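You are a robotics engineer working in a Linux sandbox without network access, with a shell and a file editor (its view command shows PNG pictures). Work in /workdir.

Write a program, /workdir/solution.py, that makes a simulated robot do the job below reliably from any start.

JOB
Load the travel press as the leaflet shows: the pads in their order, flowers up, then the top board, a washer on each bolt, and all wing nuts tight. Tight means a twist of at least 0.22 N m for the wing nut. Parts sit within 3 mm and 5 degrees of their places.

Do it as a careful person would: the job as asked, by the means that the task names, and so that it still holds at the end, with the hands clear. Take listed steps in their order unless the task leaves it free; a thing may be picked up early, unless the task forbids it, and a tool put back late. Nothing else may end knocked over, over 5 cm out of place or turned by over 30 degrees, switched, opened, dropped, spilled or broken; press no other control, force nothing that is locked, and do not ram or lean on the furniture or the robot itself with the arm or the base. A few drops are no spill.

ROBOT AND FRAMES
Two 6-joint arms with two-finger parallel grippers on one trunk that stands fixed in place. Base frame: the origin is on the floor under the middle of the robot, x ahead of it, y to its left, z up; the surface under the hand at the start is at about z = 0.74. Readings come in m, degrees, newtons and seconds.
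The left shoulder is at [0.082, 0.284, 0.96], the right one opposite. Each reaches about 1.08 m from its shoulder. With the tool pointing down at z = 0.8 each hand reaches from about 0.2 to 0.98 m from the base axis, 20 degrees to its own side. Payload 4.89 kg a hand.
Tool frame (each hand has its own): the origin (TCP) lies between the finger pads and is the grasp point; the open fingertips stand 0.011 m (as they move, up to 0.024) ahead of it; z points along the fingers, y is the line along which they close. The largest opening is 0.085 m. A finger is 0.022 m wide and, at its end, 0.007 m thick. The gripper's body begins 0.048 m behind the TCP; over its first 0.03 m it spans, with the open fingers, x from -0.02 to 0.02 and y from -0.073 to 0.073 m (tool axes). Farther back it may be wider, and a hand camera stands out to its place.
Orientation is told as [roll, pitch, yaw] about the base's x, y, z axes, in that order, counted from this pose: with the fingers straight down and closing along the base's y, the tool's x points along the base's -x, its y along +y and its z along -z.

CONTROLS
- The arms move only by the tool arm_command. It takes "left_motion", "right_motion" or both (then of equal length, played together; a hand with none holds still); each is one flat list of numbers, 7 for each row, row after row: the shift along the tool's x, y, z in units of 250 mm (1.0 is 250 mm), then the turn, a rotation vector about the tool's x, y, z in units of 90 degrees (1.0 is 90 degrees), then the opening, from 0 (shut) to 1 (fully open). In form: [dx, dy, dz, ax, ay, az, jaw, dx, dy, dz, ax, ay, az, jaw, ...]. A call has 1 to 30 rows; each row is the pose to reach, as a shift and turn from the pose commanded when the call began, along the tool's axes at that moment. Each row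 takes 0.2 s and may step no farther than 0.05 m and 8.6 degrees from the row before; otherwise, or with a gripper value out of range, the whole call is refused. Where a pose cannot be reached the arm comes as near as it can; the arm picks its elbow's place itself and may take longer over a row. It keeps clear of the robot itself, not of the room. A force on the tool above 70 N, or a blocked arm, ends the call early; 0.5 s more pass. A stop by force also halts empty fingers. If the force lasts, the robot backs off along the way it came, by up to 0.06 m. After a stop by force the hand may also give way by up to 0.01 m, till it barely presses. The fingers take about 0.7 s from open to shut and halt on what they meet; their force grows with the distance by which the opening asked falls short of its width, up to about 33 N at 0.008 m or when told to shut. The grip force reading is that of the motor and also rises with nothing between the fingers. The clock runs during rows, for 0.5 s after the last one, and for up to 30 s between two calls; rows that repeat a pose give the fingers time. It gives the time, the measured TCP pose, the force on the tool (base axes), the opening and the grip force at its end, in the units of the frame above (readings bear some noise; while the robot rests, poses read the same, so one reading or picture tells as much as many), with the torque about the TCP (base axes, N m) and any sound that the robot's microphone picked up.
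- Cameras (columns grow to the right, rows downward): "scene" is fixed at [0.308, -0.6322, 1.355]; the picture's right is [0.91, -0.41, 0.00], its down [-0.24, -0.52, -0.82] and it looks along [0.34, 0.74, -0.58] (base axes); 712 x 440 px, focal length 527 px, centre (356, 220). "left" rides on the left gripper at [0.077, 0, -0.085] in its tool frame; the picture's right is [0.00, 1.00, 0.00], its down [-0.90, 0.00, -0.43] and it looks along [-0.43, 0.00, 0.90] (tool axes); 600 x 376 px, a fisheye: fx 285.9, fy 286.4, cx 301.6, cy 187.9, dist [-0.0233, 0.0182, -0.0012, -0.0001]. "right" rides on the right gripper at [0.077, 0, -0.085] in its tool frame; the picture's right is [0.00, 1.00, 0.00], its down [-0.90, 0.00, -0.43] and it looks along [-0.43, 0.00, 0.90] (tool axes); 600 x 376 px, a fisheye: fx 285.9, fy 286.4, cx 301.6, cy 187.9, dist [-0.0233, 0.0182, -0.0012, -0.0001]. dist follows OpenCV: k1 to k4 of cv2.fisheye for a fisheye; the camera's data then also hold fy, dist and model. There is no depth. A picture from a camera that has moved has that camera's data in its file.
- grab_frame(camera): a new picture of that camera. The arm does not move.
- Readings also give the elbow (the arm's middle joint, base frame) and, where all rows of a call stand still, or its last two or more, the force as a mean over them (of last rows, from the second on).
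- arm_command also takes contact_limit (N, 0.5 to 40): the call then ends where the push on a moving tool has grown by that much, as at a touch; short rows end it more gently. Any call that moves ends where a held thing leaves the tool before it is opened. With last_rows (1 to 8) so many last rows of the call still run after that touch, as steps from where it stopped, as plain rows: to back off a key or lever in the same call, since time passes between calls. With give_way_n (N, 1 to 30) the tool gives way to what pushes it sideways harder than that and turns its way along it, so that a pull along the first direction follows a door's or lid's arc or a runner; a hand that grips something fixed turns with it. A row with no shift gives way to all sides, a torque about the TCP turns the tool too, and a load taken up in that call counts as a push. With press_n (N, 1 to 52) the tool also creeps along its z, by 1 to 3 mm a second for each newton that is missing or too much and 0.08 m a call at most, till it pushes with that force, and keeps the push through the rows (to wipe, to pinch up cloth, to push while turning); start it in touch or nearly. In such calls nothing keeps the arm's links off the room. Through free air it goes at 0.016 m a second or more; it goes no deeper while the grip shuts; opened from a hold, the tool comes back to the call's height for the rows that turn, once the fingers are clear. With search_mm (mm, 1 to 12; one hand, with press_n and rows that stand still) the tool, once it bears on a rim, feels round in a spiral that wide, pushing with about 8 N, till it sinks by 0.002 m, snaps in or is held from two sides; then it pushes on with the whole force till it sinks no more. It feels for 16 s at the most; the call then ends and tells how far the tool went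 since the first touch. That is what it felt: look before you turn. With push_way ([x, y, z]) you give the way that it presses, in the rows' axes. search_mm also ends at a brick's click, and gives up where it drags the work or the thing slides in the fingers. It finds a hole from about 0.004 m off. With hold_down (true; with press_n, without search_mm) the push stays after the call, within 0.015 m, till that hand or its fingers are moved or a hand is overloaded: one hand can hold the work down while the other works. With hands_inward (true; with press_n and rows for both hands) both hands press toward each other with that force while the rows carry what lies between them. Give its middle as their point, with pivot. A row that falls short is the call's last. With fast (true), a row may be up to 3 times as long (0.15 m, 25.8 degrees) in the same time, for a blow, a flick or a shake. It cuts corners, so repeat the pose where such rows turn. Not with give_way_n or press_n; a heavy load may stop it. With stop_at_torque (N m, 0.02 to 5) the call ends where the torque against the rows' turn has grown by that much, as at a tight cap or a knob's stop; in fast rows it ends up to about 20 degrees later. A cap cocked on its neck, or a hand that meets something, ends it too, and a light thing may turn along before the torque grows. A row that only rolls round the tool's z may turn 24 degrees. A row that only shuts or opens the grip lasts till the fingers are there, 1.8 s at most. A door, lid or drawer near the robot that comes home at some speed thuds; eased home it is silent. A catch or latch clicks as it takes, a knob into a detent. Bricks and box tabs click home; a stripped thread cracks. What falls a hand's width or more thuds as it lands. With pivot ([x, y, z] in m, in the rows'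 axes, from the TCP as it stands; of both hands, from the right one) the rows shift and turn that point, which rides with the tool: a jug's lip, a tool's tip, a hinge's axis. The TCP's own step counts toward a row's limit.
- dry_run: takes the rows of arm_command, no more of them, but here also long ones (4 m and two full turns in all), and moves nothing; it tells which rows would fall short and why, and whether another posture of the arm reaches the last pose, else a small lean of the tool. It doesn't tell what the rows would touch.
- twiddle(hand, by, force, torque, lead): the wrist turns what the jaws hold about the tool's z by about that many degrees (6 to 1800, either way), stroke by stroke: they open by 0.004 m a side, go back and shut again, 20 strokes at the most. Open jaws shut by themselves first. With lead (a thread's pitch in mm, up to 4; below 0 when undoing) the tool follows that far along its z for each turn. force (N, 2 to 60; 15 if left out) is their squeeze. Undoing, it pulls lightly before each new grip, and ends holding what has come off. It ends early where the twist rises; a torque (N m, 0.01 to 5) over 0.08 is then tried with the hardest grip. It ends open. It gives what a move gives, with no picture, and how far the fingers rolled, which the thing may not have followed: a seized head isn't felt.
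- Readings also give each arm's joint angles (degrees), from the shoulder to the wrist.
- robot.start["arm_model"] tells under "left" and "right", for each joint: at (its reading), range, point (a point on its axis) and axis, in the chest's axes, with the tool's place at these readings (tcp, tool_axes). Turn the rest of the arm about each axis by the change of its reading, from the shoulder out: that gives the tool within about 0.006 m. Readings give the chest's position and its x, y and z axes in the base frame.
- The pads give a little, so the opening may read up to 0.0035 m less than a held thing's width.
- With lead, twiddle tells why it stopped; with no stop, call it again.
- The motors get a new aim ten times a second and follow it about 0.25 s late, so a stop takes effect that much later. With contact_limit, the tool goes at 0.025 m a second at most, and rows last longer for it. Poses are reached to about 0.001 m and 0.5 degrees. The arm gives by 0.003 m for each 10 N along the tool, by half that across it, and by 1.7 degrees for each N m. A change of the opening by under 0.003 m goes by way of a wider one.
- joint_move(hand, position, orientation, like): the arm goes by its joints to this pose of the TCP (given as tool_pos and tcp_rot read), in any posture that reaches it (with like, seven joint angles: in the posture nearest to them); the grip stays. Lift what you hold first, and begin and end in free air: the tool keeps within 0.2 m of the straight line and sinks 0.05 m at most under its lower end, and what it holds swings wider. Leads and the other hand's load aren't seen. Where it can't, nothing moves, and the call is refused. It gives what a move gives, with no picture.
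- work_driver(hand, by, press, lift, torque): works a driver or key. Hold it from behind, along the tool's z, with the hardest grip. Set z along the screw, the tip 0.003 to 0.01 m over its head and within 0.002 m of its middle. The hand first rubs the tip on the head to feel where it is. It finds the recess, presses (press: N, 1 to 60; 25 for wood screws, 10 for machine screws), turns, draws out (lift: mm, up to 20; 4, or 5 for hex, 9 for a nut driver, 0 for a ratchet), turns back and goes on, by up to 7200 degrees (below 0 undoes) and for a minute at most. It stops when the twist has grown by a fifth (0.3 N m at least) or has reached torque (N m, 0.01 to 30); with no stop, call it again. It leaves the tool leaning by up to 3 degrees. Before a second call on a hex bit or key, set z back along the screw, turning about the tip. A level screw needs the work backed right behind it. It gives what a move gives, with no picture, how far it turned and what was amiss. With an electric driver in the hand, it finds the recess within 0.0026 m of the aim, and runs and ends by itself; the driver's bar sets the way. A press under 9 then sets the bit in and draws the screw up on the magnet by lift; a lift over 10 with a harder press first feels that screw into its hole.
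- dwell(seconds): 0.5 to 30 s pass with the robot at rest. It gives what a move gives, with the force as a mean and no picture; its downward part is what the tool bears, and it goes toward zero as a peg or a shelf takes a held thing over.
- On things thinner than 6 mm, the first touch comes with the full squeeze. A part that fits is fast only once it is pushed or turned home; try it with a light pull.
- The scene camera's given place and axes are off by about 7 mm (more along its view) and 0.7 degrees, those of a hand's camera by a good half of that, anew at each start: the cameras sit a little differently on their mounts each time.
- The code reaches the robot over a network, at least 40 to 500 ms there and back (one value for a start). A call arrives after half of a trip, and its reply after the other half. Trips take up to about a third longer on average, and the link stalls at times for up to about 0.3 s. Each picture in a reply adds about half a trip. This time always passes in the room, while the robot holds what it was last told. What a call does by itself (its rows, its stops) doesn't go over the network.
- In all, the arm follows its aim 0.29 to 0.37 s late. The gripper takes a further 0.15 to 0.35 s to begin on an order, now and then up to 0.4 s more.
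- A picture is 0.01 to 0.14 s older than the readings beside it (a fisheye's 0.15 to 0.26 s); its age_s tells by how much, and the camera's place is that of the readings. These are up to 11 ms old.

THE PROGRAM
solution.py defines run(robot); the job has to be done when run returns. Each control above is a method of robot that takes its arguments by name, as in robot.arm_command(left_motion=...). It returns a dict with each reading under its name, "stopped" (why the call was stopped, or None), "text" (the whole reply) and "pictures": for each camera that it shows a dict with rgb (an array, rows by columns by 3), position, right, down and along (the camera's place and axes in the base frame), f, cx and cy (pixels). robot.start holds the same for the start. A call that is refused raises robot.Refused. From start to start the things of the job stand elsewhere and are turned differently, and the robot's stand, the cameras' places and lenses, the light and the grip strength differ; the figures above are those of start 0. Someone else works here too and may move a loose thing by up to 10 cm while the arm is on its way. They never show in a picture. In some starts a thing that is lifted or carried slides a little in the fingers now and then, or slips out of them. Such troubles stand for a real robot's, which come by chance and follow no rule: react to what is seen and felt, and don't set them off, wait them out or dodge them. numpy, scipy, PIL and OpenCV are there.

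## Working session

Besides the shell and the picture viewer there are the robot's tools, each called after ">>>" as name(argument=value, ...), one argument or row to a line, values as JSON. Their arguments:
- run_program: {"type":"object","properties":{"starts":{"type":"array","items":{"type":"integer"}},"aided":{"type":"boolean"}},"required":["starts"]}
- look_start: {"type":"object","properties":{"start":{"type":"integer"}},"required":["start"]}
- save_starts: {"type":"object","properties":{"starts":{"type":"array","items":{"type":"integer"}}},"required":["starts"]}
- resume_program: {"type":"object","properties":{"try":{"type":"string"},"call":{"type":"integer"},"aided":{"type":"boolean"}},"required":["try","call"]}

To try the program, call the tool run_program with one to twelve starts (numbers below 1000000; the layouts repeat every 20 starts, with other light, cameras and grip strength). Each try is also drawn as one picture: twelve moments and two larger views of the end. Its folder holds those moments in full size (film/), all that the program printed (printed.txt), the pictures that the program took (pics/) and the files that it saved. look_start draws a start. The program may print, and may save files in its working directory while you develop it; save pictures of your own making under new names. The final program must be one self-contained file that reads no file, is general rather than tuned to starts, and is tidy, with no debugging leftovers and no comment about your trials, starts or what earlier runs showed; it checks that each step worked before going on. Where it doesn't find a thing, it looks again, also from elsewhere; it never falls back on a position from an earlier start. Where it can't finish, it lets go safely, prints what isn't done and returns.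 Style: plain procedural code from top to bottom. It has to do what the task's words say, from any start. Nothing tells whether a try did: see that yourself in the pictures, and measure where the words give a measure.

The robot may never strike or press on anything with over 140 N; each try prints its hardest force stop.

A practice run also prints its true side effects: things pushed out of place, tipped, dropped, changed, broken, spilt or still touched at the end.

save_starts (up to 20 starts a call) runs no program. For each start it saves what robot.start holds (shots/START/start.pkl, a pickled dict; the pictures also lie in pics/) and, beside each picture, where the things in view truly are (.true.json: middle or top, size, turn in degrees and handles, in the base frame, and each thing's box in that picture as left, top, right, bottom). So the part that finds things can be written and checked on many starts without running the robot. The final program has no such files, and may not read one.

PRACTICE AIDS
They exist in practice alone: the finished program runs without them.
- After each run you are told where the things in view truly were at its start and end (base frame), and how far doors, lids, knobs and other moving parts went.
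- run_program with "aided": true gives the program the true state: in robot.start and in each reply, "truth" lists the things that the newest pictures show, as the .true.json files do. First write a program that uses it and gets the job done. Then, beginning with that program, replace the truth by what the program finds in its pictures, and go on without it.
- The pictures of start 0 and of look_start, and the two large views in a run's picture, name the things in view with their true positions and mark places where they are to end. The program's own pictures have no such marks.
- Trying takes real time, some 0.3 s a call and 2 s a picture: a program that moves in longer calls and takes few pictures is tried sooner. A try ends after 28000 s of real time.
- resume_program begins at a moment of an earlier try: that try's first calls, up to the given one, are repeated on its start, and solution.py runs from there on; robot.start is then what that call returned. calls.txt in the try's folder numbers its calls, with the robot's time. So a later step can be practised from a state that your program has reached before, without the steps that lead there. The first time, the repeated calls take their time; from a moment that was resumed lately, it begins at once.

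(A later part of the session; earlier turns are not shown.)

```bash
cd /workdir && cat src/c_cam.py src/d_find.py
```

```text
# ---------------------------------------------------------------- pictures

def make_view(picture, hand=None):
    """A picture with its camera's data and a mask of what the own fingers leave free."""
    view = dict(picture, hand=hand, image=np.asarray(picture["rgb"], np.float32))
    view["given"] = (np.array(picture["position"], float),
                     np.array([picture["right"], picture["down"], picture["along"]], float).T)
    view["pose"] = view["given"]
    view["free"] = np.ones(view["image"].shape[:2], np.float32)
    if hand:
        view["given"] = chain(measured(hand), (LENS, ry(-25.5) @ rz(90)))
        correct(view, arms[hand]["lens"])
        rows, columns = np.indices(view["free"].shape)
        view["free"][np.hypot(columns - view["cx"], rows - view["cy"]) > 1.02 * view["f"]] = 0
        for each in SIDE:
            for piece in gripper_pieces(opening(each))[:6 if each == hand else None]:
                points = outer(measured(each), piece)
                if inner(view["pose"], points)[:, 2].min() > 0:
                    cv2.fillConvexPoly(view["free"], cv2.convexHull(project(view, points).astype(np.int32)), 0)
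    return view


def correct(view, lens):
    view["pose"] = outer(view["given"], lens[:3]), view["given"][1] @ turned(lens[3:6])


def project(view, points):
    local = inner(view["pose"], points)
    focal = np.array([view["f"], view.get("fy", view["f"])])
    if view.get("model") == "fisheye":
        off = length(local[..., :2]) + 1e-12
        angle = np.arctan2(off, local[..., 2])
        scale = angle * np.polyval([*view["dist"][::-1], 1], angle ** 2) / off
    else:
        scale = 1 / np.maximum(local[..., 2], 1e-3)
    return local[..., :2] * scale[..., None] * focal + [view["cx"], view["cy"]]


def sample(image, pixels):
    pixels = np.asarray(pixels, np.float32)
    values = cv2.remap(image, pixels.reshape(len(pixels), -1, 2), None, cv2.INTER_LINEAR)
    return values.reshape(pixels.shape[:-1] + image.shape[2:])


def plan(view, pose, half, step, image=None):
    """The picture laid flat on a plane: values, what is seen, and each cell's point."""
    xs, ys = (np.arange(-round(h / step), round(h / step) + 1) * step for h in half)
    points = outer(pose, np.stack([*np.meshgrid(xs, ys), np.zeros((len(ys), len(xs)))], axis=-1))
    pixels = project(view, points)
    return sample(view["image"] if image is None else image, pixels), sample(view["free"], pixels) > 0.99, points


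def brightness(image):
    return image @ np.float32([0.6, 0.25, 0.15])


def greenness(image):
    return (image[..., 1] - image[..., 0]) / (image[..., 1] + image[..., 0] + 10)


def is_mat(image):
    return (greenness(image) > 0.06) & (image[..., 1] > 1.03 * image[..., 2]) & (image[..., 1] > 20)


def find_edges(view, image, outline, reach):
    """The strongest step across an outline within reach pixels; in a grey image, a step down outward."""
    points, ways = outline
    pixels = project(view, points)
    along = unit(project(view, points + 0.0005 * ways) - pixels)
    normals = np.stack([-along[:, 1], along[:, 0]], axis=1)
    shifts = np.arange(-reach - 1.5, reach + 1.6, 0.5)
    lines = pixels[:, None] + shifts[:, None] * normals[:, None]
    profile = sum(sample(image, lines + k * along[:, None]) for k in (-0.8, 0, 0.8)) / 3
    steps = profile[:, :-4] - profile[:, 4:]
    steps = length(steps) if steps.ndim == 3 else steps
    shifts = shifts[2:-2]
    best = 1 + np.argmax((steps * (1 - 0.3 * (shifts / reach) ** 2))[:, 1:-1], axis=1)
    before, peak, after = (steps[np.arange(len(best)), best + k] for k in (-1, 0, 1))
    shift = shifts[best] + np.clip(0.25 * (after - before) / np.maximum(2 * peak - before - after, 1e-6), -0.5, 0.5)
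    seen = sample(view["free"], lines).min(axis=1) > 0.99
    clear = seen & (peak > 8) & (peak >= before) & (peak >= after)
    return pixels + shift[:, None] * normals, normals, clear, seen


def fit(views, images, model, guess, doubt, reaches=(6, 3, 2)):
    """Adjust numbers till the outline model(numbers, view) lies on edges in the images.

    Gives the numbers and the share of the visible outline that lies on an edge.
    """
    guess, doubt = np.array(guess, float), np.array(doubt, float)
    change = np.zeros(len(guess))
    for reach in reaches:
        found = [find_edges(view, image, model(guess + change * doubt, view), reach)
                 for view, image in zip(views, images)]
        pixels, normals, clear, seen = joined(found)

        def gaps(change):
            drawn = [project(view, model(guess + change * doubt, view)[0]) for view in views]
            return np.concatenate([((np.concatenate(drawn) - pixels) * normals).sum(axis=1)[clear], 0.3 * change])

        change = least_squares(gaps, change, loss="soft_l1", f_scale=0.3, max_nfev=15).x
        change = least_squares(gaps, change, loss="cauchy", f_scale=0.25 * reach, max_nfev=15).x
    good = (np.abs(gaps(change)[:clear.sum()]) < 1.0).sum()
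    return guess + change * doubt, good / max(seen.sum(), 0.4 * len(seen))


def slopes(view, pose, half, step, image=None):
    """The slopes of a picture laid flat, as complex numbers, and each cell's point."""
    values, seen, points = plan(view, pose, half, step, image)
    slope = (cv2.Sobel(values, -1, 1, 0) + 1j * cv2.Sobel(values, -1, 0, 1)) / 8
    slope[cv2.erode(seen.astype(np.uint8), np.ones((3, 3))) == 0] = 0
    return slope, points


def correlate(field, cells, weights):
    """For each cell of a complex field, how well the cells round it agree with weights."""
    cells = np.round(cells).astype(int)
    size = np.abs(cells).max()
    kernel = np.zeros((2 * size + 1, 2 * size + 1), np.complex64)
    np.add.at(kernel, (cells[:, 1] + size, cells[:, 0] + size), weights / np.abs(weights).sum())
    return sum(cv2.filter2D(np.float32(part(field)), -1, np.float32(part(kernel)), borderType=cv2.BORDER_CONSTANT)
               for part in (np.real, np.imag))


def peaks(scores, count, apart):
    """The best cells of a stack of score maps, as (score, map's number, cell)."""
    best, found = np.max(scores, axis=0).astype(np.float32), []
    for _ in range(count):
        cell = np.unravel_index(np.argmax(best), best.shape)
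        found.append((float(best[cell]), int(np.argmax([score[cell] for score in scores])), cell))
        cv2.circle(best, (int(cell[1]), int(cell[0])), int(apart), -1e9, -1)
    return found


# ---------------------------------------------------------------- finding things in pictures

def find_mat(views, step=0.005):
    """The place of the green mat, its x away from the robot, and the share of it that shows."""
    evidence = 0
    for view in views:
        values, seen, points = plan(view, flat((0.65, 0, 0)), (0.65, 1.0), step)
        grey = np.ptp(values, axis=-1) < 0.12 * values.max(axis=-1)
        evidence = evidence + seen * (is_mat(values) - 0.15 * grey - 0.02)
    evidence, yaws, scores = np.float32(np.clip(evidence, -0.2, 1)), np.arange(-90, 90, 1.5), []
    size = int(length(MAT_HALF) / step) + 1
    for yaw in yaws:
        corners = cv2.boxPoints(((size, size), tuple(2 * half / step for half in MAT_HALF), yaw))
        kernel = cv2.fillConvexPoly(np.zeros((2 * size + 1,) * 2, np.float32), np.int32(np.round(corners)), 1)
        scores.append(cv2.filter2D(evidence, -1, kernel / kernel.sum(), borderType=cv2.BORDER_CONSTANT))
    share, which, cell = peaks(scores, 1, 1)[0]
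    away = bearing(points[cell])
    return np.array([*points[cell][:2], away + wrap(yaws[which] - away, 180)]), share


def find_sheets(view, outline, height, about, half, count, step=0.002):
    """Places where the outline of a pad or a board encloses a bright patch, as (score, place)."""
    slope, points = slopes(view, flat((*about[:2], 0), height), (half + 0.1,) * 2, step, brightness(view["image"]))
    yaws, scores = np.arange(-45, 45, 2.5) + kit["mat"][2], []
    for yaw in yaws:
        spots, ways = placed((np.zeros(3), rz(yaw)), outline)
        scores.append(correlate(slope / (np.abs(slope) + 5), spots[:, :2] / step, 1j * ways[:, 0] - ways[:, 1]))
        scores[-1][np.abs(points[..., :2] - about[:2]).max(axis=-1) > half] = -1
    return [(score, np.array([*points[cell][:2], yaws[which]])) for score, which, cell in peaks(scores, count, 0.06 / step)]


def sheet_name(view, place, height, pad):
    """Which pad or board lies at a place, told by its print, since glare can bleach its ground."""
    values, seen, points = plan(view, flat(place, height), (0.058, 0.058), 0.002)
    radius = length(points[..., :2] - place[:2])
    rim, middle = seen & (radius > 0.053) & (radius < 0.066), seen & (radius < 0.045)
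    if rim.sum() < 100 or middle.sum() < 600:
        return None
    ground = np.median(values[rim], axis=0) + 1
    values = np.where(seen[..., None], values + 1, ground)
    dots, blots = (1 - (values / cv2.morphologyEx(values, cv2.MORPH_CLOSE, np.ones((size, size))))[middle] for size in (7, 21))
    marks = np.argsort(blots[:, 1])[-len(blots) // 8:]
    red, green, blue = values[middle][marks].mean(axis=0)
    darkness, redness = min(blots[marks, 1].mean(), 1 - green / ground[1]), 3 * (red - green) / (red + green + blue)
    if not pad:
        return "top" if darkness > 0.28 else "base"
    if darkness > 0.25 and redness < -0.06:
        return "green"
    if darkness > 0.35 and redness > 0.17:
        return "yellow" if ground[2] < 0.94 * ground[1] else "blue"
    return "pink" if (dots[:, 2] - dots[:, 0] > 0.3).sum() > 3 else "white"


def sheet_edges(name, place, height, eye):
    """The top edges of a pad or board that stand against the ground as seen from an eye, in its own axes."""
    points, ways = PAD_EDGE if name in PAD_ORDER else BOARD_EDGE
    away = ((inner(flat(place, height), eye) - points) * np.cross(ways, UP)).sum(axis=1) < 0
    return points[away] - UP * (0 if name in PAD_ORDER else 0.001), ways[away]


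def widened(view, outline, blur):
    """An outline as blur and glare widen it."""
    points, ways = outline
    return points + np.cross(ways, UP) * blur * length(points - view["pose"][0])[:, None], ways


def see_sheet(view, name, about, height, half, cover=None):
    """The place of a pad or board whose top is at a height, and how well it shows; or None.

    A cover is the name and the height of a pad that leaves only the board's corners bare.
    """
    for score, place in find_sheets(view, PAD_EDGE if name in PAD_ORDER else BOARD_EDGE, height, about, half, 6):
        shown, shown_height = cover or (name, height)
        if score > (0.25 if cover else 0.42) and sheet_name(view, place, shown_height, shown in PAD_ORDER) == shown:
            place[2] = about[2] + wrap(place[2] - about[2], 90)
            points, ways = sheet_edges(name, place, height, view["pose"][0])
            bare = np.abs(points[:, :2]).min(axis=1) >= (PAD_SIDE + 0.008 if cover else 0)
            numbers, share = fit([view], [brightness(view["image"])],
                                 lambda n, view: widened(view, placed(flat(n, height), (points[bare], ways[bare])), n[3]),
                                 [*place, 0.001], [0.003, 0.003, 2, 0.001])
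            if share > (0.55 if cover or name in kit["laid"] else 0.76):
                return numbers[:3], score
    return None


def handle_yaw(view, place, height):
    """The top board's yaw such that its dark handle lies along its y."""
    def shade(yaw):
        values, seen, _ = plan(view, flat((*place[:2], yaw), height + HANDLE_HEIGHT), (0.004, 0.026), 0.002)
        return np.median(brightness(values))
    return min((place[2], place[2] + 90), key=shade)


def round_edges(toward, radius, hole, height):
    """The edges of a ring or a pin on the z axis that show in a direction."""
    rim, ways = circle(radius, int(radius * 5000) + 8)
    near, far = (height, 0) if toward[2] > 0 else (0, height)
    edges = [(rim + UP * near, ways)]
    if hole:
        edges.append((rim[::2] * hole / radius + UP * near, ways[::2]))
    if height * length(toward[:2]) > 0.002:
        edges.append((rim[rim @ toward > 0] + UP * far, ways[rim @ toward > 0]))
        line = np.linspace(0.1, 0.9, 7)[:, None] * UP * height
        edges += [(line + side * radius * unit(np.cross(UP, toward)), line * 0 + UP) for side in (1, -1)]
    return joined(edges)


def washer_edges(toward):
    points, ways = round_edges(toward, WASHER_RADIUS, WASHER_HOLE, WASHER_THICK)
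    return points - UP * WASHER_THICK / 2, ways


def nut_edges(toward):
    """The edges of a wing nut that show in a direction; its wings lie along y, its middle at the origin."""
    edges = [round_edges(toward, BOSS_RADIUS, NUT_HOLE, BOSS_HEIGHT)]
    outward = np.cross(WING_EDGE[1], UP)
    for side, face in CORNERS:
        axes = np.array([[0, side, 0], [0, 0, 1], [0, 0, 0]])
        shows = (face * toward[0] > 0) | (outward @ axes @ toward > 0.3)
        edges.append((WING_EDGE[0][shows] @ axes + [face * WING_HALF, 0, 0], WING_EDGE[1][shows] @ axes))
        edges.append((WING[3:6] @ axes[:2] + [face * WING_HALF / 2, 0, 0], np.tile([1.0, 0, 0], (3, 1))))
    points, ways = joined(edges)
    rays = points[:, None] + np.arange(0.001, 0.04, 0.001)[:, None] * toward
    radius = length(rays[..., :2])
    in_boss = (radius < BOSS_RADIUS - 2e-4) & (radius > NUT_HOLE + 2e-4) & (np.abs(rays[..., 2] / BOSS_HEIGHT - 0.5) < 0.48)
    profile = np.stack([np.abs(rays[..., 1]), rays[..., 2], 0 * radius], axis=-1)
    in_wing = (profile @ outward.T - (WING_EDGE[0] * outward).sum(axis=1)).max(axis=-1) < -2e-4
    shows = ~(in_boss | in_wing & (np.abs(rays[..., 0]) < WING_HALF - 2e-4)).any(axis=1) & (np.abs(ways @ toward) < 0.9)
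    return points[shows] - UP * NUT_HEIGHT / 2, ways[shows]


def match_shape(views, shape, rots, about, half, step=0.0007, count=1):
    """Poses, level with a point and round it, at which a metal part's edges show best, as (score, pose)."""
    scores = 0
    for view in views:
        slope, points = slopes(view, (about, np.eye(3)), (half + 0.03,) * 2, step)
        grain = (slope ** 2).sum(axis=-1)
        grain /= np.abs(grain) + 40
        toward, maps = unit(view["pose"][0] - about), []
        for rot in rots:
            spots, ways = (part - part[:, 2:] * toward / toward[2] for part in placed((0, rot), shape(toward @ rot)))
            ways = unit(ways)
            maps.append(correlate(grain, spots[:, :2] / step, (1j * ways[:, 0] - ways[:, 1]) ** 2))
        scores = scores + np.array(maps) / len(views)
    scores[:, np.abs(points - about).max(axis=-1) > half] = -1
    return [(score, (points[cell], rots[which])) for score, which, cell in peaks(scores, count, 0.015 / step)]


def fit_shape(views, shape, pose, doubt, reaches=(3, 2, 1.5)):
    """Lay a metal part's edges on those in the pictures; the doubt is told in the part's own axes."""
    edges = {id(view): shape(unit(inner(pose, view["pose"][0]))) for view in views}

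    def moved(numbers):
        return outer(pose, numbers[:3]), pose[1] @ turned(numbers[3:])

    numbers, share = fit(views, [view["image"] for view in views], lambda n, view: placed(moved(n), edges[id(view)]),
                         np.zeros(6), doubt, reaches)
    return moved(numbers), share


def see_shape(views, shape, about, guesses):
    """How well a loose part shows near a point, and its pose; each guess is some rotations and a height."""
    def refined(pose):
        pose = fit_shape(views, shape, pose, [0.002] * 3 + [6] * 3)[0]
        return match_shape(views, shape, [pose[1]], pose[0], 1e-4)[0]

    found = [match_shape(views, shape, rots, flat([*about[:2], 0], height)[0], 0.018)[0] for rots, height in guesses]
    return max((refined(pose) for _, pose in sorted(found, key=lambda each: -each[0])[:3]), key=lambda each: each[0])


def see_nut(views, about):
    standing = [rz(yaw) for yaw in range(0, 180, 4)]
    leaning = [rz(yaw) @ rx(20) for yaw in range(0, 360, 8)]
    lying = [rz(yaw) @ ry(92) @ rz(roll) for yaw in range(0, 360, 10) for roll in (-17, 17)]
    toppled = [rz(yaw) @ ry(118) for yaw in range(0, 360, 8)]
    ways = [(standing, NUT_HEIGHT / 2), (leaning, 0.012), (lying, 0.0072), (toppled, 0.006)]
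    return see_shape(views, nut_edges, about, [(rots, floor + height) for floor in floors(about) for rots, height in ways])


def metal_spots(view, count=14, step=0.0015):
    """Points on the table or the mat where something small, grey and jagged shows."""
    under = flat([*view["pose"][0][:2], 0], 0.004)
    half = 0.8 * (view["pose"][0][2] - under[0][2])
    slope, points = slopes(view, under, (half, half), step, view["image"].min(axis=-1))
    values, _, _ = plan(view, under, (half, half), step)
    gaudy = (np.ptp(values, axis=-1) > 0.25 * values.max(axis=-1)) & (values[..., 0] > values[..., 1])
    grain = slope ** 2 / (np.abs(slope) ** 2 + 60) * (cv2.dilate(np.uint8(gaudy), np.ones((5, 5))) == 0)
    size, real, imaginary = (cv2.GaussianBlur(np.float32(part(grain)), (0, 0), 0.008 / step)
                             for part in (np.abs, np.real, np.imag))
    jagged = (size - np.hypot(real, imaginary)) * cv2.resize(np.float32(free_ground(view, points[::4, ::4])), size.shape)
    return [(score, points[cell]) for score, _, cell in peaks([jagged], count, 0.028 / step) if score > 0.02]


def see_washer(views, about):
    level = [([np.eye(3)], floor + WASHER_THICK / 2) for floor in floors(about) + [STRIP_HEIGHT]]
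    leaning = [([rz(yaw) @ ry(28) for yaw in range(0, 360, 30)], floor + 0.0065) for floor in floors(about)]
    return see_shape(views, washer_edges, about, level + leaning)


def rings(view, about, half, count=1):
    """Where a washer's rim shows, level with a point and round it, as (score, middle)."""
    found = match_shape([view], lambda toward: circle(WASHER_RADIUS + 0.0002, 60), [np.eye(3)], about, half, 0.0008, count)
    return [(score, pose[0]) for score, pose in found]


def bolt_edges(toward):
    """The edges of a bolt's tapered end that show in a direction, with its top at the origin."""
    edges = [circle(0.003, 16)]
    if length(toward[:2]) > 0.2:
        line = np.linspace(-0.002, -0.009, 10)[:, None] * UP
        edges += [(line + side * (0.0033 - 0.04 * line[:, 2:]) * unit(np.cross(UP, toward)), line * 0 + UP) for side in (1, -1)]
    return joined(edges)
```

```bash
cd /workdir && cat src/f_survey.py; cat ed.py lg.sh holds.py t5.py t8.py t9.py off.py; ls runs | tail -40
```

```text
# ---------------------------------------------------------------- taking stock

def locate_mat():
    views = [make_view(call("grab_frame", camera="scene")["pictures"]["scene"])]
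    views += [make_view(shot, name) for name, shot in rig["robot"].start["pictures"].items() if name in SIDE]
    for hand, y in (("right", -0.1), ("left", 0.3), ("right", -0.45), (None, None)):
        kit["mat"], share = find_mat(views)
        if share > 0.3:
            kit["press"] = kit["mat"].copy()
            return
        if hand:
            travel(hand, (np.array([0.5, y, kit["level"] + 0.34]), DOWN), OPEN)
            views.append(picture(hand))
    raise Mishap("the mat is not in sight")


def overview(x, y, height=0.34, turn=0, hands=None):
    spot = outer(flat(kit["mat"]), [x, y, 0])
    return look_near(hands or hands_for(spot), spot, height, facing=kit["mat"][2] + turn, lean=15)


def best_sighting(views, name, heights):
    """The place and the height at which a pad or board shows best in any of the pictures; or None."""
    found = [(seen[1], seen[0], height) for view in views for height in heights
             for seen in [see_sheet(view, name, [*view["pose"][0][:2], kit["mat"][2]], height, 0.25)] if seen]
    return max(found, key=lambda each: each[0])[1:] if found else None


def calibrate(hand, views, sheets):
    """Find how the camera sits on the hand, such that the sheets lie in one place in all its pictures."""
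    edges = {(id(view), name): sheet_edges(name, *sheets[name], view["pose"][0]) for view in views for name in sheets
             if length(sheets[name][0][:2] - view["pose"][0][:2]) < 1.1 * (view["pose"][0][2] - kit["level"])}

    def model(numbers, view):
        correct(view, numbers)
        return joined([widened(view, placed(flat(place, sheets[name][1]), edges[id(view), name]), numbers[6])
                       for name, place in zip(sheets, numbers[7:].reshape(-1, 3)) if (id(view), name) in edges])

    guess = np.concatenate([arms[hand]["lens"], [0.001]] + [place for place, _ in sheets.values()])
    doubt = [0.005] * 3 + [0.5] * 3 + [0.003] + [0.01, 0.01, 3] * len(sheets)
    numbers, share = fit(views, [brightness(view["image"]) for view in views], model, guess, doubt, (14, 9, 5, 3, 2))
    if share < 0.6:
        raise Mishap(f"the pictures of the {hand} camera do not agree")
    arms[hand]["lens"] = numbers[:6]
    for view in views:
        correct(view, numbers)
    sheets.update({name: (place, sheets[name][1]) for name, place in zip(sheets, numbers[7:].reshape(-1, 3))})


def note_metal(views):
    """Note where loose washers and nuts seem to lie, the clearest first."""
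    def clearest(found, least, taken):
        spots = []
        for score, spot in sorted(found, key=lambda each: -each[0]):
            if score > least and off_mat(spot) < 0.14 and all(length((spot - other)[:2]) > 0.022 for other in spots + taken):
                spots.append(spot)
        return spots

    def rims(view, height):
        under = flat([*view["pose"][0][:2], 0], height)[0]
        return rings(view, under, 0.7 * (view["pose"][0][2] - under[2]), 10)

    kit.update(washers=[], nuts=[])
    low = [(score, spot) for view in views for height in (STRIP_HEIGHT + 0.001, -0.002) for score, spot in rims(view, height)
           if free_ground(view, spot)]
    high = [(score, spot) for view in views if "top" in kit["laid"] for score, spot in rims(view, PRESS_HEIGHT)
            if kit["stack"] in floors(spot, 0)]
    washers = clearest(low + high, 0.63, [bolt_top(corner) for corner in kit["washered"]])
    kit.update(washers=washers, nuts=clearest([each for view in views for each in metal_spots(view)], 0.33, washers))


def survey():
    """Find the parts and calibrate both hand cameras on them."""
    kit.update(sheets={}, stands={}, strips=[], washers=[], nuts=[], stack=BASE_THICK, laid=[], washered=[], tried=[])
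    locate_mat()
    views = []
    for hand in sorted(SIDE, key=lambda hand: -abs(measured(hand)[0][1] - kit["mat"][1])):
        side = SIDE[hand]
        for x, y, height in ((-0.08, 0.36, 0.34), (0.05, 0.3, 0.32), (-0.08, 0.16, 0.33), (0.06, 0.1, 0.32), (-0.02, 0.06, 0.2)):
            views.append(overview(x, side * y, height, 0, [hand]))
        for turn in (-75, 75):
            views.append(overview(-0.02, side * 0.08, 0.24, side * turn - kit["mat"][2], [hand]))
    heights = dict({name: [STAND_HEIGHT + PAD_THICK, PAD_THICK] for name in PAD_ORDER}, base=[BASE_THICK], top=[TOP_THICK])
    wide = [view for view in views if view["pose"][0][2] > kit["level"] + 0.3]
    sheets = {name: best_sighting(wide, name, heights[name][:1]) or best_sighting(views, name, heights[name])
              for name in heights}
    if not all(sheets.values()):
        raise Mishap("not in sight: " + ", ".join(name for name in sheets if not sheets[name]))
    for hand in SIDE:
        calibrate(hand, [view for view in views if view["hand"] == hand], sheets)
    rim = tuple(part[oblong(*MAT_HALF, 0.01)[0][:, 0] < 0.14] for part in oblong(*MAT_HALF, 0.01))
    kit["mat"], _ = fit(wide, [400 * greenness(view["image"]) for view in wide], lambda n, view: placed(flat(n), rim),
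                        find_mat(wide)[0], [0.01, 0.01, 1], (10, 5, 3))
    kit["press"], kit["sheets"] = sheets.pop("base")[0], sheets
    kit["stands"] = {name: place for name, (place, height) in sheets.items() if height > STAND_HEIGHT}
    note_metal(wide)
    kit["strips"] = list(kit["washers"])


def see_bolts(view, place):
    """The place of the bolts that stand out of the top board, told by their washers where they have one."""
    edges = []
    for corner in CORNERS:
        end = np.array([*np.multiply(corner, BOLT_SPAN), BOLT_HEIGHT])
        if corner in kit["washered"]:
            edges.append(placed((end + UP * (PRESS_HEIGHT + 0.001 - BOLT_HEIGHT), np.eye(3)), circle(WASHER_RADIUS, 60)))
        else:
            edges.append(placed((end, np.eye(3)), bolt_edges(unit(inner(flat(place), view["pose"][0]) - end))))
    numbers, share = fit([view], [view["image"]], lambda n, view: placed(flat(n, n[3]), joined(edges)),
                         [*place, 0], [0.001, 0.001, 0.6, 0.001], (3, 2, 1.5))
    return numbers[:3] if share > 0.4 else place


def see_press(view):
    """Note the place of the press, if it shows with the layer on top that it should have by now."""
    name = (["base"] + kit["laid"])[-1]
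    if name in PAD_ORDER:
        seen = see_sheet(view, "base", kit["press"], BASE_THICK, 0.12, (name, kit["stack"]))
    else:
        seen = see_sheet(view, name, kit["press"], kit["stack"], 0.12)
    if seen:
        kit["press"] = see_bolts(view, seen[0]) if name == "top" else seen[0]
    return bool(seen)


def locate_press(hands, avoid=(), height=0.25, facing=None):
    """Look at the press from right above, and give that picture."""
    facing = -SIDE[hands[0]] * 60 if facing is None else facing
    for more in (0, 0.08, 0, 0.03):
        before = kit["press"]
        view = look_near(hands, before, height + more, facing=facing, lean=14, avoid=avoid)
        if see_press(view) and length(kit["press"][:2] - before[:2]) < 0.02:
            return view
    raise Mishap("the press does not look as it should")


def locate_sheet(name):
    """Look at a loose pad or the top board from right above, after a search if it has left its place."""
    heights = [TOP_THICK] if name == "top" else [STAND_HEIGHT + PAD_THICK, PAD_THICK]
    for y in (0.2, -0.2, 0.0, 0.4, -0.4, None):
        before = kit["sheets"][name][0]
        hands = hands_for(before)
        view = look_near(hands, before, 0.25, facing=-SIDE[hands[0]] * 20, lean=15)
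        found = best_sighting([view], name, heights)
        if found and length(found[0][:2] - before[:2]) < 0.03:
            if name == "top":
                found[0][2] = handle_yaw(view, *found)
            kit["sheets"][name] = found
            return found
        if not found and y is not None:
            found = best_sighting([overview(-0.05, y, 0.36)], name, heights)
        kit["sheets"][name] = found or kit["sheets"][name]
    raise Mishap("it is not in sight")


import glob
def sub(old,new,count=1):
    hits=[f for f in sorted(glob.glob('/workdir/src/*.py')) if old in open(f).read()]
    assert len(hits)==1,(hits,old[:80])
    s=open(hits[0]).read(); assert count==0 or s.count(old)==count,(s.count(old),old[:80]); open(hits[0],'w').write(s.replace(old,new))
def put(name,new):
    "replace a top-level function"
    import re
    hits=[f for f in sorted(glob.glob('/workdir/src/[a-y]*.py')) if re.search(rf'^def {name}\(',open(f).read(),re.M)]
    assert len(hits)==1,(hits,name)
    s=open(hits[0]).read(); i=re.search(rf'^def {name}\(',s,re.M).start()
    m=re.search(r'^\S',s[i+1:][s[i+1:].index('\n'):],re.M); j=len(s) if not m else i+1+s[i+1:].index('\n')+m.start()
    open(hits[0],'w').write(s[:i]+(new.strip('\n')+'\n\n\n' if new.strip() else '')+s[j:])
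# lg.sh run from to  : log without travel lines
awk -v a="^STEP $2 " -v b="^STEP $3 " '$0~a{p=1} $0~b{p=0} p' /workdir/runs/$1/log.txt | awk '($0 !~ /travel|make_room/ || $0 ~ />>/) && ($0 !~ /PIC/ || $0 ~ /\|/)' | cut -c1-${4:-200}
import sys,glob,re,ast
for f in sorted(glob.glob(f'runs/{sys.argv[1]}_start*/log.txt')):
    out=[];cur=None
    for l in open(f):
        if '= choose_hold' in l:
            h=ast.literal_eval(l[l.index('{'):l.index('}')+1]); cur=[f"{h['hand'][0]}{h['side']}/{h['turn']} s{h['slope']} t{h['tilt']} o{h['offset']*1000:.0f}"]; out.append(cur)
        elif 'take_pad/grasp ' in l: cur.append('F'+re.search(r' o [\d.-]+ ([\d.]+)',l).group(1))
        elif '= measure_hold' in l and cur and not any(x.startswith('d') for x in cur):
            v=ast.literal_eval(l[l.index('['):l.index(']')+1]); cur.append(f'd{v[1]*1000:.0f},{v[2]:.0f}')
        elif l.startswith('pad off'):
            v=[float(x) for x in l[l.index('[')+1:l.index(']')].split()]; cur.append(f'off{v[0]*1000:.1f},{v[1]*1000:.1f},{v[2]:.1f}')
    print(f.split('/')[1]); 
    for o in out: print('   ',' '.join(o))
exec(open('off.py').read())
def load(run,n):
    V(files(run,'survey')[0]); st=pickle.load(open(f'runs/{run}/step{n:02d}.st','rb')); kit.update(st['kit']); arms.update(st['arms'])
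def why(hand,row,but):
    if not reachable(hand,row): return -1,'reach'
    if clearance(hand,row[:2],row[2],but)==-1: return -1,'floor'
    names=set(b[0] for b in blocks())
    return min((round(1000*clearance(hand,row[:2],row[2],tuple(names-{n}))),n[:9]) for n in names if n not in but)
if __name__=='__main__':
  for run in ('015_start17','015_start4'):
    load(run,2); print(run,kit['mat'],kit['press'])
    for name,hand,side,roll in (('green','right',90,1),('yellow','left',-90,-1),('pink','left',-90,-1),('blue','left',-90,-1),('white','right',90,1)):
        for slope,tilt,off in ((45,21,0),(45,27,0),(52,27,0),(58,27,0),(52,27,-.01),(52,33,0)):
            hold=dict(hand=hand,side=side,roll=roll,turn=0,slope=slope,tilt=tilt,offset=off,depth=.016,swing=0)
            p,l=picking_way(*kit['sheets'][name],hold),laying_way(hold); but=(name,name+' stand')
            if name in('green','blue') or slope==45: print(name,slope,tilt,off,*[why(hand,r,but) for r in (p[0],p[5],p[-1])],'|',*[why(hand,r,but+('press',)) for r in (l[0],l[2],l[-1])])
        del kit['sheets'][name]; kit['stack']+=.004
  for run,n,hand in (('015_start9',18,'left'),('015_start18',16,'right')):
    load(run,n); side=SIDE[hand]
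    working = [upright(bolt_top((x, -side)) + UP * 0.02, yaw) for x in (1, -1) for yaw in (-90, 0, 90)]
    spot = outer(flat(kit["press"], kit["stack"]), [0, 0.055 * side, 0])
    for lean, swing, roll in itertools.product((50,40, 28), (0, 30, -30), (90, -90)):
            rot = rz(kit["press"][2] - 90 * side + swing) @ ry(-lean) @ rz(roll * side) @ DOWN
            pose = spot + UP * 0.005 - rot[:, 2] * tip(0), rot
            print(lean,swing,roll,why(hand,(*pose,0),('press',)),round(min(hands_apart(hand,pose,o) for o in working),3),end=' ; ')
    print()
exec(open('t5.py').read().split("if __name__")[0])
allowed=lambda *a:True
for s in (1,3,5,9,12,13,18,19):
    load(f'015_start{s}',2); out=[]
    for name in PAD_ORDER:
        t=time.time()
        try: h=choose_hold(name); out.append(f"{h['hand'][0]} s{h['side']} r{h['roll']} t{h['turn']} {h['slope']}/{h['tilt']} {h['offset']*1000:.0f} ({time.time()-t:.0f}s)")
        except Mishap: out.append('none')
        del kit['sheets'][name]; kit['stack']+=.004
    print(s,kit['mat'],' | '.join(out))
for f in sorted(glob.glob('runs/015*/s00*survey.pkl')):
    v=V(f)
    if v['pose'][0][2]<1.0: continue
    r=see_sheet(v,'top',[*v['pose'][0][:2],kit['mat'][2]],.01,.25)
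    if r and length(inner(flat(kit['mat']),[*r[0][:2],0])[:2]-[.068,-.175])>.04: print(f,r,kit['mat']); sheet([draw(v,[placed(flat(r[0],.01),BOARD_EDGE)])],1)
exec(open('t5.py').read().split("if __name__")[0])
import re,ast
def poses(run):
    cur={}
    for l in open(f'runs/{run}/log.txt'):
        m=re.match(r'(\d+) [\d.]+ (\S*) ([lr]) (\[.*?\]) (\[.*?\])',l)
        if m:
            cur['left' if m[3]=='l' else 'right']=(np.array(eval(m[4]))/1000,Rotation.from_euler('xyz',eval(m[5]),degrees=True).as_matrix()@DOWN)
            if len(cur)==2: yield m[1],m[2],dict(cur),l
if __name__=='__main__':
  load('018_start33',2)
  for run in ('018_start20','018_start35','018_start38','018_start31'):
    print(run,sorted((round(hands_apart('left',c['left'],c['right']),3),w[:22]) for n,w,c,l in poses(run))[:1],sorted((round(hands_apart('left',c['left'],c['right']),3),w[:22]) for n,w,c,l in poses(run) if 'tight' not in w and w)[:1])
  last=None
  for n,w,c,l in poses('018_start33'):
    d=length(arm_points('left',c['left'])[:,None]-arm_points('right',c['right'])); a=round(d.min(),3)
    if a<0.2 and (last is None or abs(a-last)>.003 or 'passed' in l): print(n,w[-40:],a,np.unravel_index(d.argmin(),d.shape),'HIT' if 'passed' in l else 'SHORT' if 'other arm' in l else '')
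    last=a
  for slope,tilt,off in ((45,27,0),(45,27,-.018),(45,33,0),(52,33,0),(45,39,0)):
    name,hand='green','right'
    hold=dict(hand=hand,side=90,roll=1,turn=0,slope=slope,tilt=tilt,offset=off,depth=.016,swing=0)
    p,l=picking_way(*kit['sheets'][name],hold),laying_way(hold); but=(name,name+' stand')
    print(name,slope,tilt,off,*[why(hand,r,but) for r in (p[0],p[5],p[-1])],'|',*[why(hand,r,but+('press',)) for r in (l[0],l[2],l[-1])],[round(length(posture(hand,r)[1]-shoulder(hand)),3) for r in (p[0],p[-1],l[0],l[2],l[-1])])
# offline harness
import glob,pickle,time,sys
src=''.join(open(f).read() for f in sorted(glob.glob('/workdir/src/[a-y]_*.py')))
exec(compile(src,'sol','exec'))
np.set_printoptions(precision=2,suppress=True,linewidth=200)
kit['level']=.749
for h in SIDE: arms[h]=dict(lens=np.zeros(6),doubt=np.zeros(3),jaw=OPEN)
def files(run,tag): return sorted(glob.glob(f'/workdir/runs/{run}/s*_{tag}.pkl'))
def V(f):
    d=pickle.load(open(f,'rb')); rig.update(d['r'])
    if 'kit' in d: kit.update(d['kit']); arms.update(d['arms'])
    else:
        for h in SIDE: arms[h]['pose']=measured(h)
    v=make_view(d['pic'],d['cam'] if d['cam']!='scene' else None); v['truth']=d['truth']; v['file']=f; v['tool']=measured(d['cam']) if d['cam']!='scene' else None; return v
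def TP(v,name): return [np.array([*t['centre'][:2],t['yaw']+90]) for t in v['truth'] if name in t['name']]
def mm(e,per=90): return np.array([e[0]*1000,e[1]*1000,wrap(e[2],per)])
def draw(v,outlines,centre=None,half=100,out=400,image=None):
    P=[project(v,o[0]) for o in outlines]
    c=P[0].mean(0) if centre is None else project(v,centre); s=out/2/half
    im=cv2.warpAffine(np.clip(v['image'] if image is None else image,0,255).astype(np.uint8),np.array([[s,0,out/2-s*c[0]],[0,s,out/2-s*c[1]]]),(out,out),flags=cv2.INTER_CUBIC)
    if im.ndim==2: im=cv2.cvtColor(im,cv2.COLOR_GRAY2RGB)
    for p,col in zip(P,[(255,0,0),(0,255,255),(255,255,0),(255,0,255)]*9):
        for q in p: cv2.circle(im,tuple(np.round((q-c)*s+out/2).astype(int).tolist()),1,col,-1)
    return im
def sheet(ims,cols,name='v/a.png',labels=None):
    ims=[np.ascontiguousarray(i) for i in ims]
    for i,l in zip(ims,labels or []): cv2.putText(i,str(l),(2,11),0,.38,(255,255,0),1)
    while len(ims)%cols: ims.append(ims[0]*0)
    cv2.imwrite(name,np.vstack([np.hstack(ims[i:i+cols]) for i in range(0,len(ims),cols)])[...,::-1])
014_start2
015_start0
015_start1
015_start12
015_start13
015_start15
015_start17
015_start18
015_start19
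015_start3
015_start4
015_start5
015_start9
016_start0
016_start1
016_start12
016_start13
016_start15
016_start17
016_start18
016_start19
016_start3
016_start4
016_start5
016_start9
017_start9
018_start20
018_start22
018_start26
018_start27
018_start28
018_start30
018_start31
018_start32
018_start33
018_start34
018_start35
018_start38
019_start27
020_start27
```

```bash
cd /workdir && python holds.py 018; python holds.py 015 | head -60
```

```text
018_start20
    r90/0 s45 t27 o-18 F17.6 d6,-1 off-0.1,1.7,-0.2
    l-90/0 s45 t21 o10 F17.6 d6,1 off-0.0,-1.7,0.3
    l-90/0 s45 t21 o0 F17.8 d15,-1 off0.1,-2.0,-0.1
    r90/0 s52 t27 o10 F17.4 d9,0 off0.1,1.9,-0.1
    r90/0 s45 t21 o0 F17.2 d16,-1 off-0.4,-1.4,-0.6
018_start22
    r90/0 s45 t27 o-18 F21.3 d4,-1 off-0.3,1.7,-0.2
    l-90/0 s45 t21 o10 F21.3 d11,1 off-0.0,-1.7,-0.1
    l-90/0 s45 t21 o0 F21.2 d14,-1 off0.0,-2.0,-0.5
    r90/0 s45 t27 o10 F21.3 d7,0 off-0.1,1.9,-0.4
    r90/0 s45 t21 o0 F21.4 d14,-0 off0.0,2.0,-0.1
018_start26
    r90/0 s45 t21 o-18 F34.1 d15,-0 off0.1,1.7,0.4
    l-90/0 s45 t21 o10 F33.8
    l-90/0 s45 t21 o10 F29.3
    l-90/0 s45 t21 o10 F30.1
    l-90/90 s45 t21 o0 F30.8
    l-90/90 s45 t21 o0 F30.5
    l-90/90 s45 t21 o0 F29.3
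018_start27
    r90/0 s45 t21 o-18 F25.3 d16,-0 off-0.1,2.0,-0.3
    l-90/0 s45 t21 o10 F25.1 d15,1 off-0.1,-1.9,-0.4
    l-90/0 s45 t21 o0 F25.4 d16,-0 off-0.1,-2.2,0.2
    r90/0 s45 t21 o10 F25.8 d18,0 off-0.0,2.2,-0.5
    r90/0 s45 t21 o-10 F25.2 d16,-0 off0.2,-1.8,0.4
018_start28
    r90/0 s45 t21 o-18 F37.4 d17,-0 off-0.3,1.8,0.4
    l-90/0 s45 t21 o10 F37.6 d16,0 off0.1,-1.8,-0.3
    l-90/0 s45 t21 o0 F38.4 d15,-1 off-0.1,-2.0,-0.6
    r90/0 s45 t21 o10 F37.5 d13,0 off0.0,2.0,-0.2
    r90/0 s45 t21 o0 F37.9 d15,-1 off0.1,2.0,-0.3
018_start30
    r90/0 s45 t27 o-18 F29.3 d3,-0 off0.3,1.6,0.5
    l-90/0 s45 t21 o10 F29.6 d15,1 off-0.0,-2.1,-0.1
    l-90/0 s45 t21 o0 F28.7 d15,-0 off-0.2,-1.8,-0.4
    r90/0 s58 t27 o10 F28.6 d6,1 off-0.1,1.8,0.1
    r90/0 s45 t21 o0 F29.6 d16,-0 off-0.1,2.0,-0.5
018_start31
    r90/0 s45 t21 o-18 F30.9 d16,-0 off-0.2,1.8,0.6
    l-90/0 s45 t21 o10 F30.9 d12,1 off-0.1,-1.9,-0.0
    l-90/0 s45 t21 o0 F30.8 d11,0 off-0.0,-1.8,-0.1
    r90/0 s45 t21 o10 F30.7 d17,-0 off1.0,-0.4,-1.1
    r90/0 s45 t21 o0 F31.2 d16,-0 off-0.0,-1.8,0.5
018_start32
    r90/0 s45 t27 o-18 F19.5 d9,-1 off0.0,1.4,0.0
    l-90/0 s45 t21 o10 F19.9 d16,1 off-0.0,-2.2,0.1
    l-90/0 s45 t21 o0 F19.9 d15,-1 off-0.2,-2.1,-0.7
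    r90/0 s45 t27 o10 F20.7 d13,0 off-0.2,1.9,-0.3
    r90/0 s45 t21 o0 F20.5 d17,-0 off0.0,-1.6,-0.2
018_start33
    l90/180 s45 t27 o0 F32.3 d14,4 off1.5,-1.4,0.3
    l0/0 s45 t21 o0 F32.0 d16,0
018_start34
    r90/0 s45 t27 o-18 F22.5 d11,-0 off-0.1,1.8,0.3
    l-90/0 s45 t21 o10 F23.2 d16,1 off-0.3,-1.9,-0.5
    l-90/0 s45 t21 o0 F23.3 d16,-1 off-0.2,-2.1,-0.8
    r90/0 s45 t27 o10 F23.5 d12,1 off0.1,2.0,-0.5
    r90/0 s45 t21 o0 F22.8 d13,-1 off0.3,2.2,-0.1
018_start35
    r90/0 s45 t27 o-18 F39.5 d13,0 off-0.0,1.8,0.6
    l-90/0 s45 t21 o10 F39.0 d16,1 off0.0,-1.9,0.1
    l-90/0 s45 t21 o0 F39.0 d14,-0 off-0.1,-2.0,-0.3
    r90/0 s45 t27 o10 F39.2 d12,-0 off0.1,2.1,-0.2
    r90/0 s45 t21 o0 F38.9 d16,-0 off0.0,1.9,0.1
018_start38
    r90/0 s45 t21 o-18 F24.2 d16,0 off-0.2,2.1,0.9
    l-90/0 s45 t21 o10 F24.0 d13,-0 off-0.5,-1.1,-0.2
    l-90/0 s45 t21 o0 F24.3 d15,-0 off0.0,-2.1,-0.3
    r90/0 s52 t21 o10 F24.0 d6,1 off-0.1,1.9,0.3
    r90/0 s45 t21 o0 F23.8 d15,-0 off0.2,1.8,-0.2
015_start0
015_start1
    r90/0 s45 t27 o-18 d16,-1
    l-90/0 s45 t21 o10 d17,0
    l-90/0 s45 t27 o0 d17,-0
    r0/0 s45 t21 o0
    r0/0 s45 t21 o0 d16,0
    r90/0 s45 t21 o0 d17,-1
015_start12
    r90/0 s45 t27 o-18 d16,-1
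    l-90/0 s45 t21 o10 d17,0
    l-90/0 s45 t21 o0 d19,0
    r90/0 s45 t21 o10 d17,-0
    r90/0 s45 t21 o0 d17,-1
015_start13
    l90/180 s45 t27 o0 d17,7
    l0/0 s45 t21 o0
015_start15
    r90/0 s45 t27 o-18 d15,-0
    l-90/0 s45 t21 o10 d17,-0
    l-90/0 s45 t21 o0 d16,-0
    r90/0 s45 t21 o10 d16,-0
    r90/0 s45 t21 o0 d17,-0
015_start17
    l-90/0 s45 t21 o10
    l-90/0 s45 t21 o10
    l-90/0 s45 t21 o10
015_start18
    r90/0 s45 t21 o-18 d15,-1
    l-90/0 s45 t21 o10 d14,1
    l-90/0 s45 t21 o0 d15,-0
    r90/0 s45 t21 o10 d16,0
    r90/0 s45 t21 o0 d17,0
015_start19
    r90/0 s45 t27 o-18 d18,0
    l-90/0 s45 t21 o10 d16,1
    l-90/0 s45 t21 o0 d16,-1
    r90/0 s45 t21 o10 d16,-0
    l0/0 s45 t21 o0 d17,0
015_start3
    r90/0 s45 t21 o-18 d17,-1
    l-90/0 s45 t21 o10 d18,0
    l-90/0 s45 t21 o0 d18,-0
    r90/0 s45 t21 o10 d16,0
    r90/0 s45 t21 o0 d16,-1
015_start4
    r90/0 s45 t27 o-18 d16,-1
    l-90/0 s45 t21 o10 d16,1
    l-90/0 s45 t27 o0 d16,-1
    r0/0 s45 t21 o0
    r0/0 s45 t21 o0
    r0/0 s45 t21 o0
015_start5
    r90/0 s45 t21 o-18 d14,1
    l-90/0 s45 t21 o10 d16,1
    l-90/0 s45 t21 o0 d18,-0
    r90/0 s45 t27 o10
015_start9
    r90/0 s45 t27 o-18 d18,0
    l-90/0 s45 t21 o10 d17,1
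```

```bash
cd /workdir && sh lg.sh 018_start20 2 4 230 | head -70
```

```text
STEP 2 lay_pad ('green',) call 60
   = locate_sheet [[0.7271, 0.2999, 3.0285], 0.028]  3.3s
   = choose_hold {'hand': 'right', 'side': 90, 'roll': 1, 'turn': 0, 'slope': 45, 'tilt': 27, 'offset': -0.018, 'depth': 0.016, 'swing': 0}  0.5s
68 126.5 lay_pad/take_pad/sink r [747.4,228.3,787.5] [45.1,0.0,3.1] [0.4,-1.0,0.5] T 0.02 o 30.4 0.0  
69 127.9 lay_pad/take_pad r [747.1,244.3,786.7] [45.1,0.0,3.1] [-1.0,0.2,-0.9] T -0.02 o 30.4 0.0  
70 131.1 lay_pad/take_pad r [747.2,244.5,824.9] [62.8,0.0,3.1] [0.1,-0.6,-0.3] T -0.01 o 10.1 0.1  | green[726,313,787]-86,27
71 132.5 lay_pad/take_pad/grasp r [747.2,244.5,824.7] [62.8,0.0,3.1] [-0.1,-0.6,0.3] T -0.01 o 3.9 17.6  | green[726,314,787]-86,28
72 133.9 lay_pad/take_pad r [748.0,245.0,854.5] [62.8,0.0,3.1] [0.3,0.1,-0.1] T 0.01 o 3.9 17.1  | green[727,315,817]-86,28
   = see_press True [0.6525, 0.1198, 0.042] 0.4s
79 147.6 lay_pad r [670.3,63.4,885.2] [59.8,0.1,-0.1] [0.0,-0.3,-0.4] T -0.01 o 3.9 17.3  | green[653,132,844]-89,31
80 148.8 lay_pad/picture r [670.5,63.0,885.3] [59.8,0.1,-0.1] [1.0,-0.8,-0.3] T 0.01 o 3.9 17.6  | green[653,131,844]-89,31
hold share 0.9047619047619048
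   = measure_hold True [-0.0163, 0.0065, -0.8121] 0.3s
82 150.4 lay_pad r [668.8,53.4,889.6] [60.0,-0.3,-0.6] [0.3,-0.5,-0.1] T -0.02 o 3.9 17.8  | green[652,122,849]-90,31
83 151.6 lay_pad/picture r [668.8,53.6,889.8] [60.0,-0.4,-0.5] [-0.1,-0.6,0.1] T 0.0 o 3.9 17.6  | green[653,122,849]-90,31
hold share 0.8914728682170543
   = measure_hold True [-0.0165, 0.0061, -0.5788] 0.1s
85 153.0 lay_pad r [668.8,53.6,889.8] [60.0,-0.4,-0.5] [0.0,0.1,-0.2] T -0.04 o 3.9 17.3  
86 155.8 lay_pad r [669.4,54.0,838.9] [60.0,-0.4,-0.5] [0.7,-0.2,-0.9] T 0.01 o 3.9 17.6  | green[653,123,798]-90,31
87 157.2 lay_pad r [669.2,57.4,838.3] [60.0,-0.4,-0.6] [0.2,1.0,-0.2] T 0.02 o 3.9 17.1  | green[653,126,797]-90,31
88 160.0 lay_pad r [668.4,52.6,799.1] [44.9,-0.2,-0.3] [0.0,-0.5,-0.2] T 0.01 o 19.0 0.1  | green[652,122,773]-90,6
89 162.0 lay_pad r [668.5,33.0,798.0] [44.9,-0.2,-0.3] [0.2,0.4,0.5] T 0.02 o 19.0 0.0  | green[652,122,766]-90,0
90 163.4 lay_pad r [669.1,-27.1,879.0] [44.9,-0.2,-0.4] [-0.1,0.1,0.1] T 0.01 o 19.0 0.1  
   = see_press True [0.6515, 0.12, 0.1017] 0.4s
pad off green [-0.0001  0.0017 -0.1506] 0.8611111111111112
96 175.7  l [678.7,73.6,898.7] [0.1,14.0,-59.9] [0.8,0.9,0.2] T -0.01 o 85.1 0.1  
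STEP 3 lay_pad ('yellow',) call 96
   = locate_sheet [[0.5702, 0.455, -4.0417], 0.028]  3.2s
   = choose_hold {'hand': 'left', 'side': -90, 'roll': -1, 'turn': 0, 'slope': 45, 'tilt': 21, 'offset': 0.01, 'depth': 0.016, 'swing': 0}  0.2s
103 189.6 lay_pad/take_pad/sink l [585.6,526.6,788.6] [-45.1,-0.2,-4.0] [0.4,0.7,-0.2] T -0.02 o 30.3 0.0  
104 191.0 lay_pad/take_pad l [584.4,510.7,787.3] [-45.1,-0.1,-4.0] [0.2,-0.1,-0.7] T -0.01 o 30.3 0.2  
105 194.2 lay_pad/take_pad l [584.1,515.7,814.7] [-69.1,0.0,-3.8] [0.1,0.5,0.3] T 0.01 o 8.4 0.0  | yello[569,443,784]-94,21
106 195.6 lay_pad/take_pad/grasp l [584.1,515.7,814.6] [-69.1,0.0,-3.8] [0.5,0.7,0.4] T 0.01 o 3.9 17.6  | yello[569,442,785]-95,22
107 197.0 lay_pad/take_pad l [584.0,515.6,844.4] [-69.1,0.0,-3.9] [0.1,-0.5,-0.2] T 0.03 o 3.9 16.9  | yello[568,442,815]-95,22
   = see_press True [0.6523, 0.1201, -0.0184] 0.4s
114 210.1 lay_pad l [661.9,182.7,872.2] [-66.2,0.1,0.1] [0.1,0.8,-1.4] T 0.0 o 3.9 17.2  | yello[651,110,839]-91,25
hold share 0.9264705882352942
   = measure_hold True [0.0095, 0.0063, 0.759] 0.7s
117 213.3 lay_pad l [660.9,191.0,875.7] [-66.0,-0.4,0.5] [-0.2,0.5,0.3] T 0.01 o 3.9 17.7  | yello[651,118,842]-90,25
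118 214.6 lay_pad/picture l [661.1,191.3,875.5] [-66.0,-0.4,0.5] [-0.4,-0.6,0.0] T -0.01 o 3.9 16.9  | yello[651,119,842]-90,25
hold share 0.9206349206349206
   = measure_hold True [0.0098, 0.0062, 0.7027] 0.1s
120 216.0 lay_pad l [661.9,191.9,875.5] [-66.0,-0.4,0.5] [2.0,0.0,0.2] T 0.0 o 3.9 17.7  | yello[652,119,842]-90,25
121 218.8 lay_pad l [662.2,192.3,831.2] [-66.0,-0.4,0.5] [-0.3,-0.6,0.3] T 0.04 o 3.9 16.9  | yello[652,120,798]-90,25
122 220.2 lay_pad l [662.3,188.2,829.1] [-66.0,-0.4,0.5] [-0.1,-1.3,0.0] T 0.0 o 3.9 17.0  | yello[653,116,796]-90,25
123 223.0 lay_pad l [661.3,186.9,802.2] [-45.1,-0.3,0.7] [-0.1,0.6,-0.5] T 0.0 o 19.1 0.5  | yello[652,118,776]-90,6
124 224.8 lay_pad l [662.4,207.5,802.1] [-45.2,-0.3,0.7] [-0.6,0.4,0.3] T -0.04 o 19.1 0.0  | yello[652,118,770]-90,0
125 226.2 lay_pad l [661.7,269.1,884.2] [-45.2,-0.4,0.8] [-0.2,-0.6,0.2] T -0.02 o 19.1 0.0  
   = see_press True [0.6517, 0.12, -0.1141] 0.5s
pad off yellow [-0.     -0.0017  0.2814] 0.9375
131 238.1  r [660.4,172.7,898.0] [0.0,14.1,79.9] [0.7,-0.3,0.4] T -0.02 o 85.2 0.1  
```

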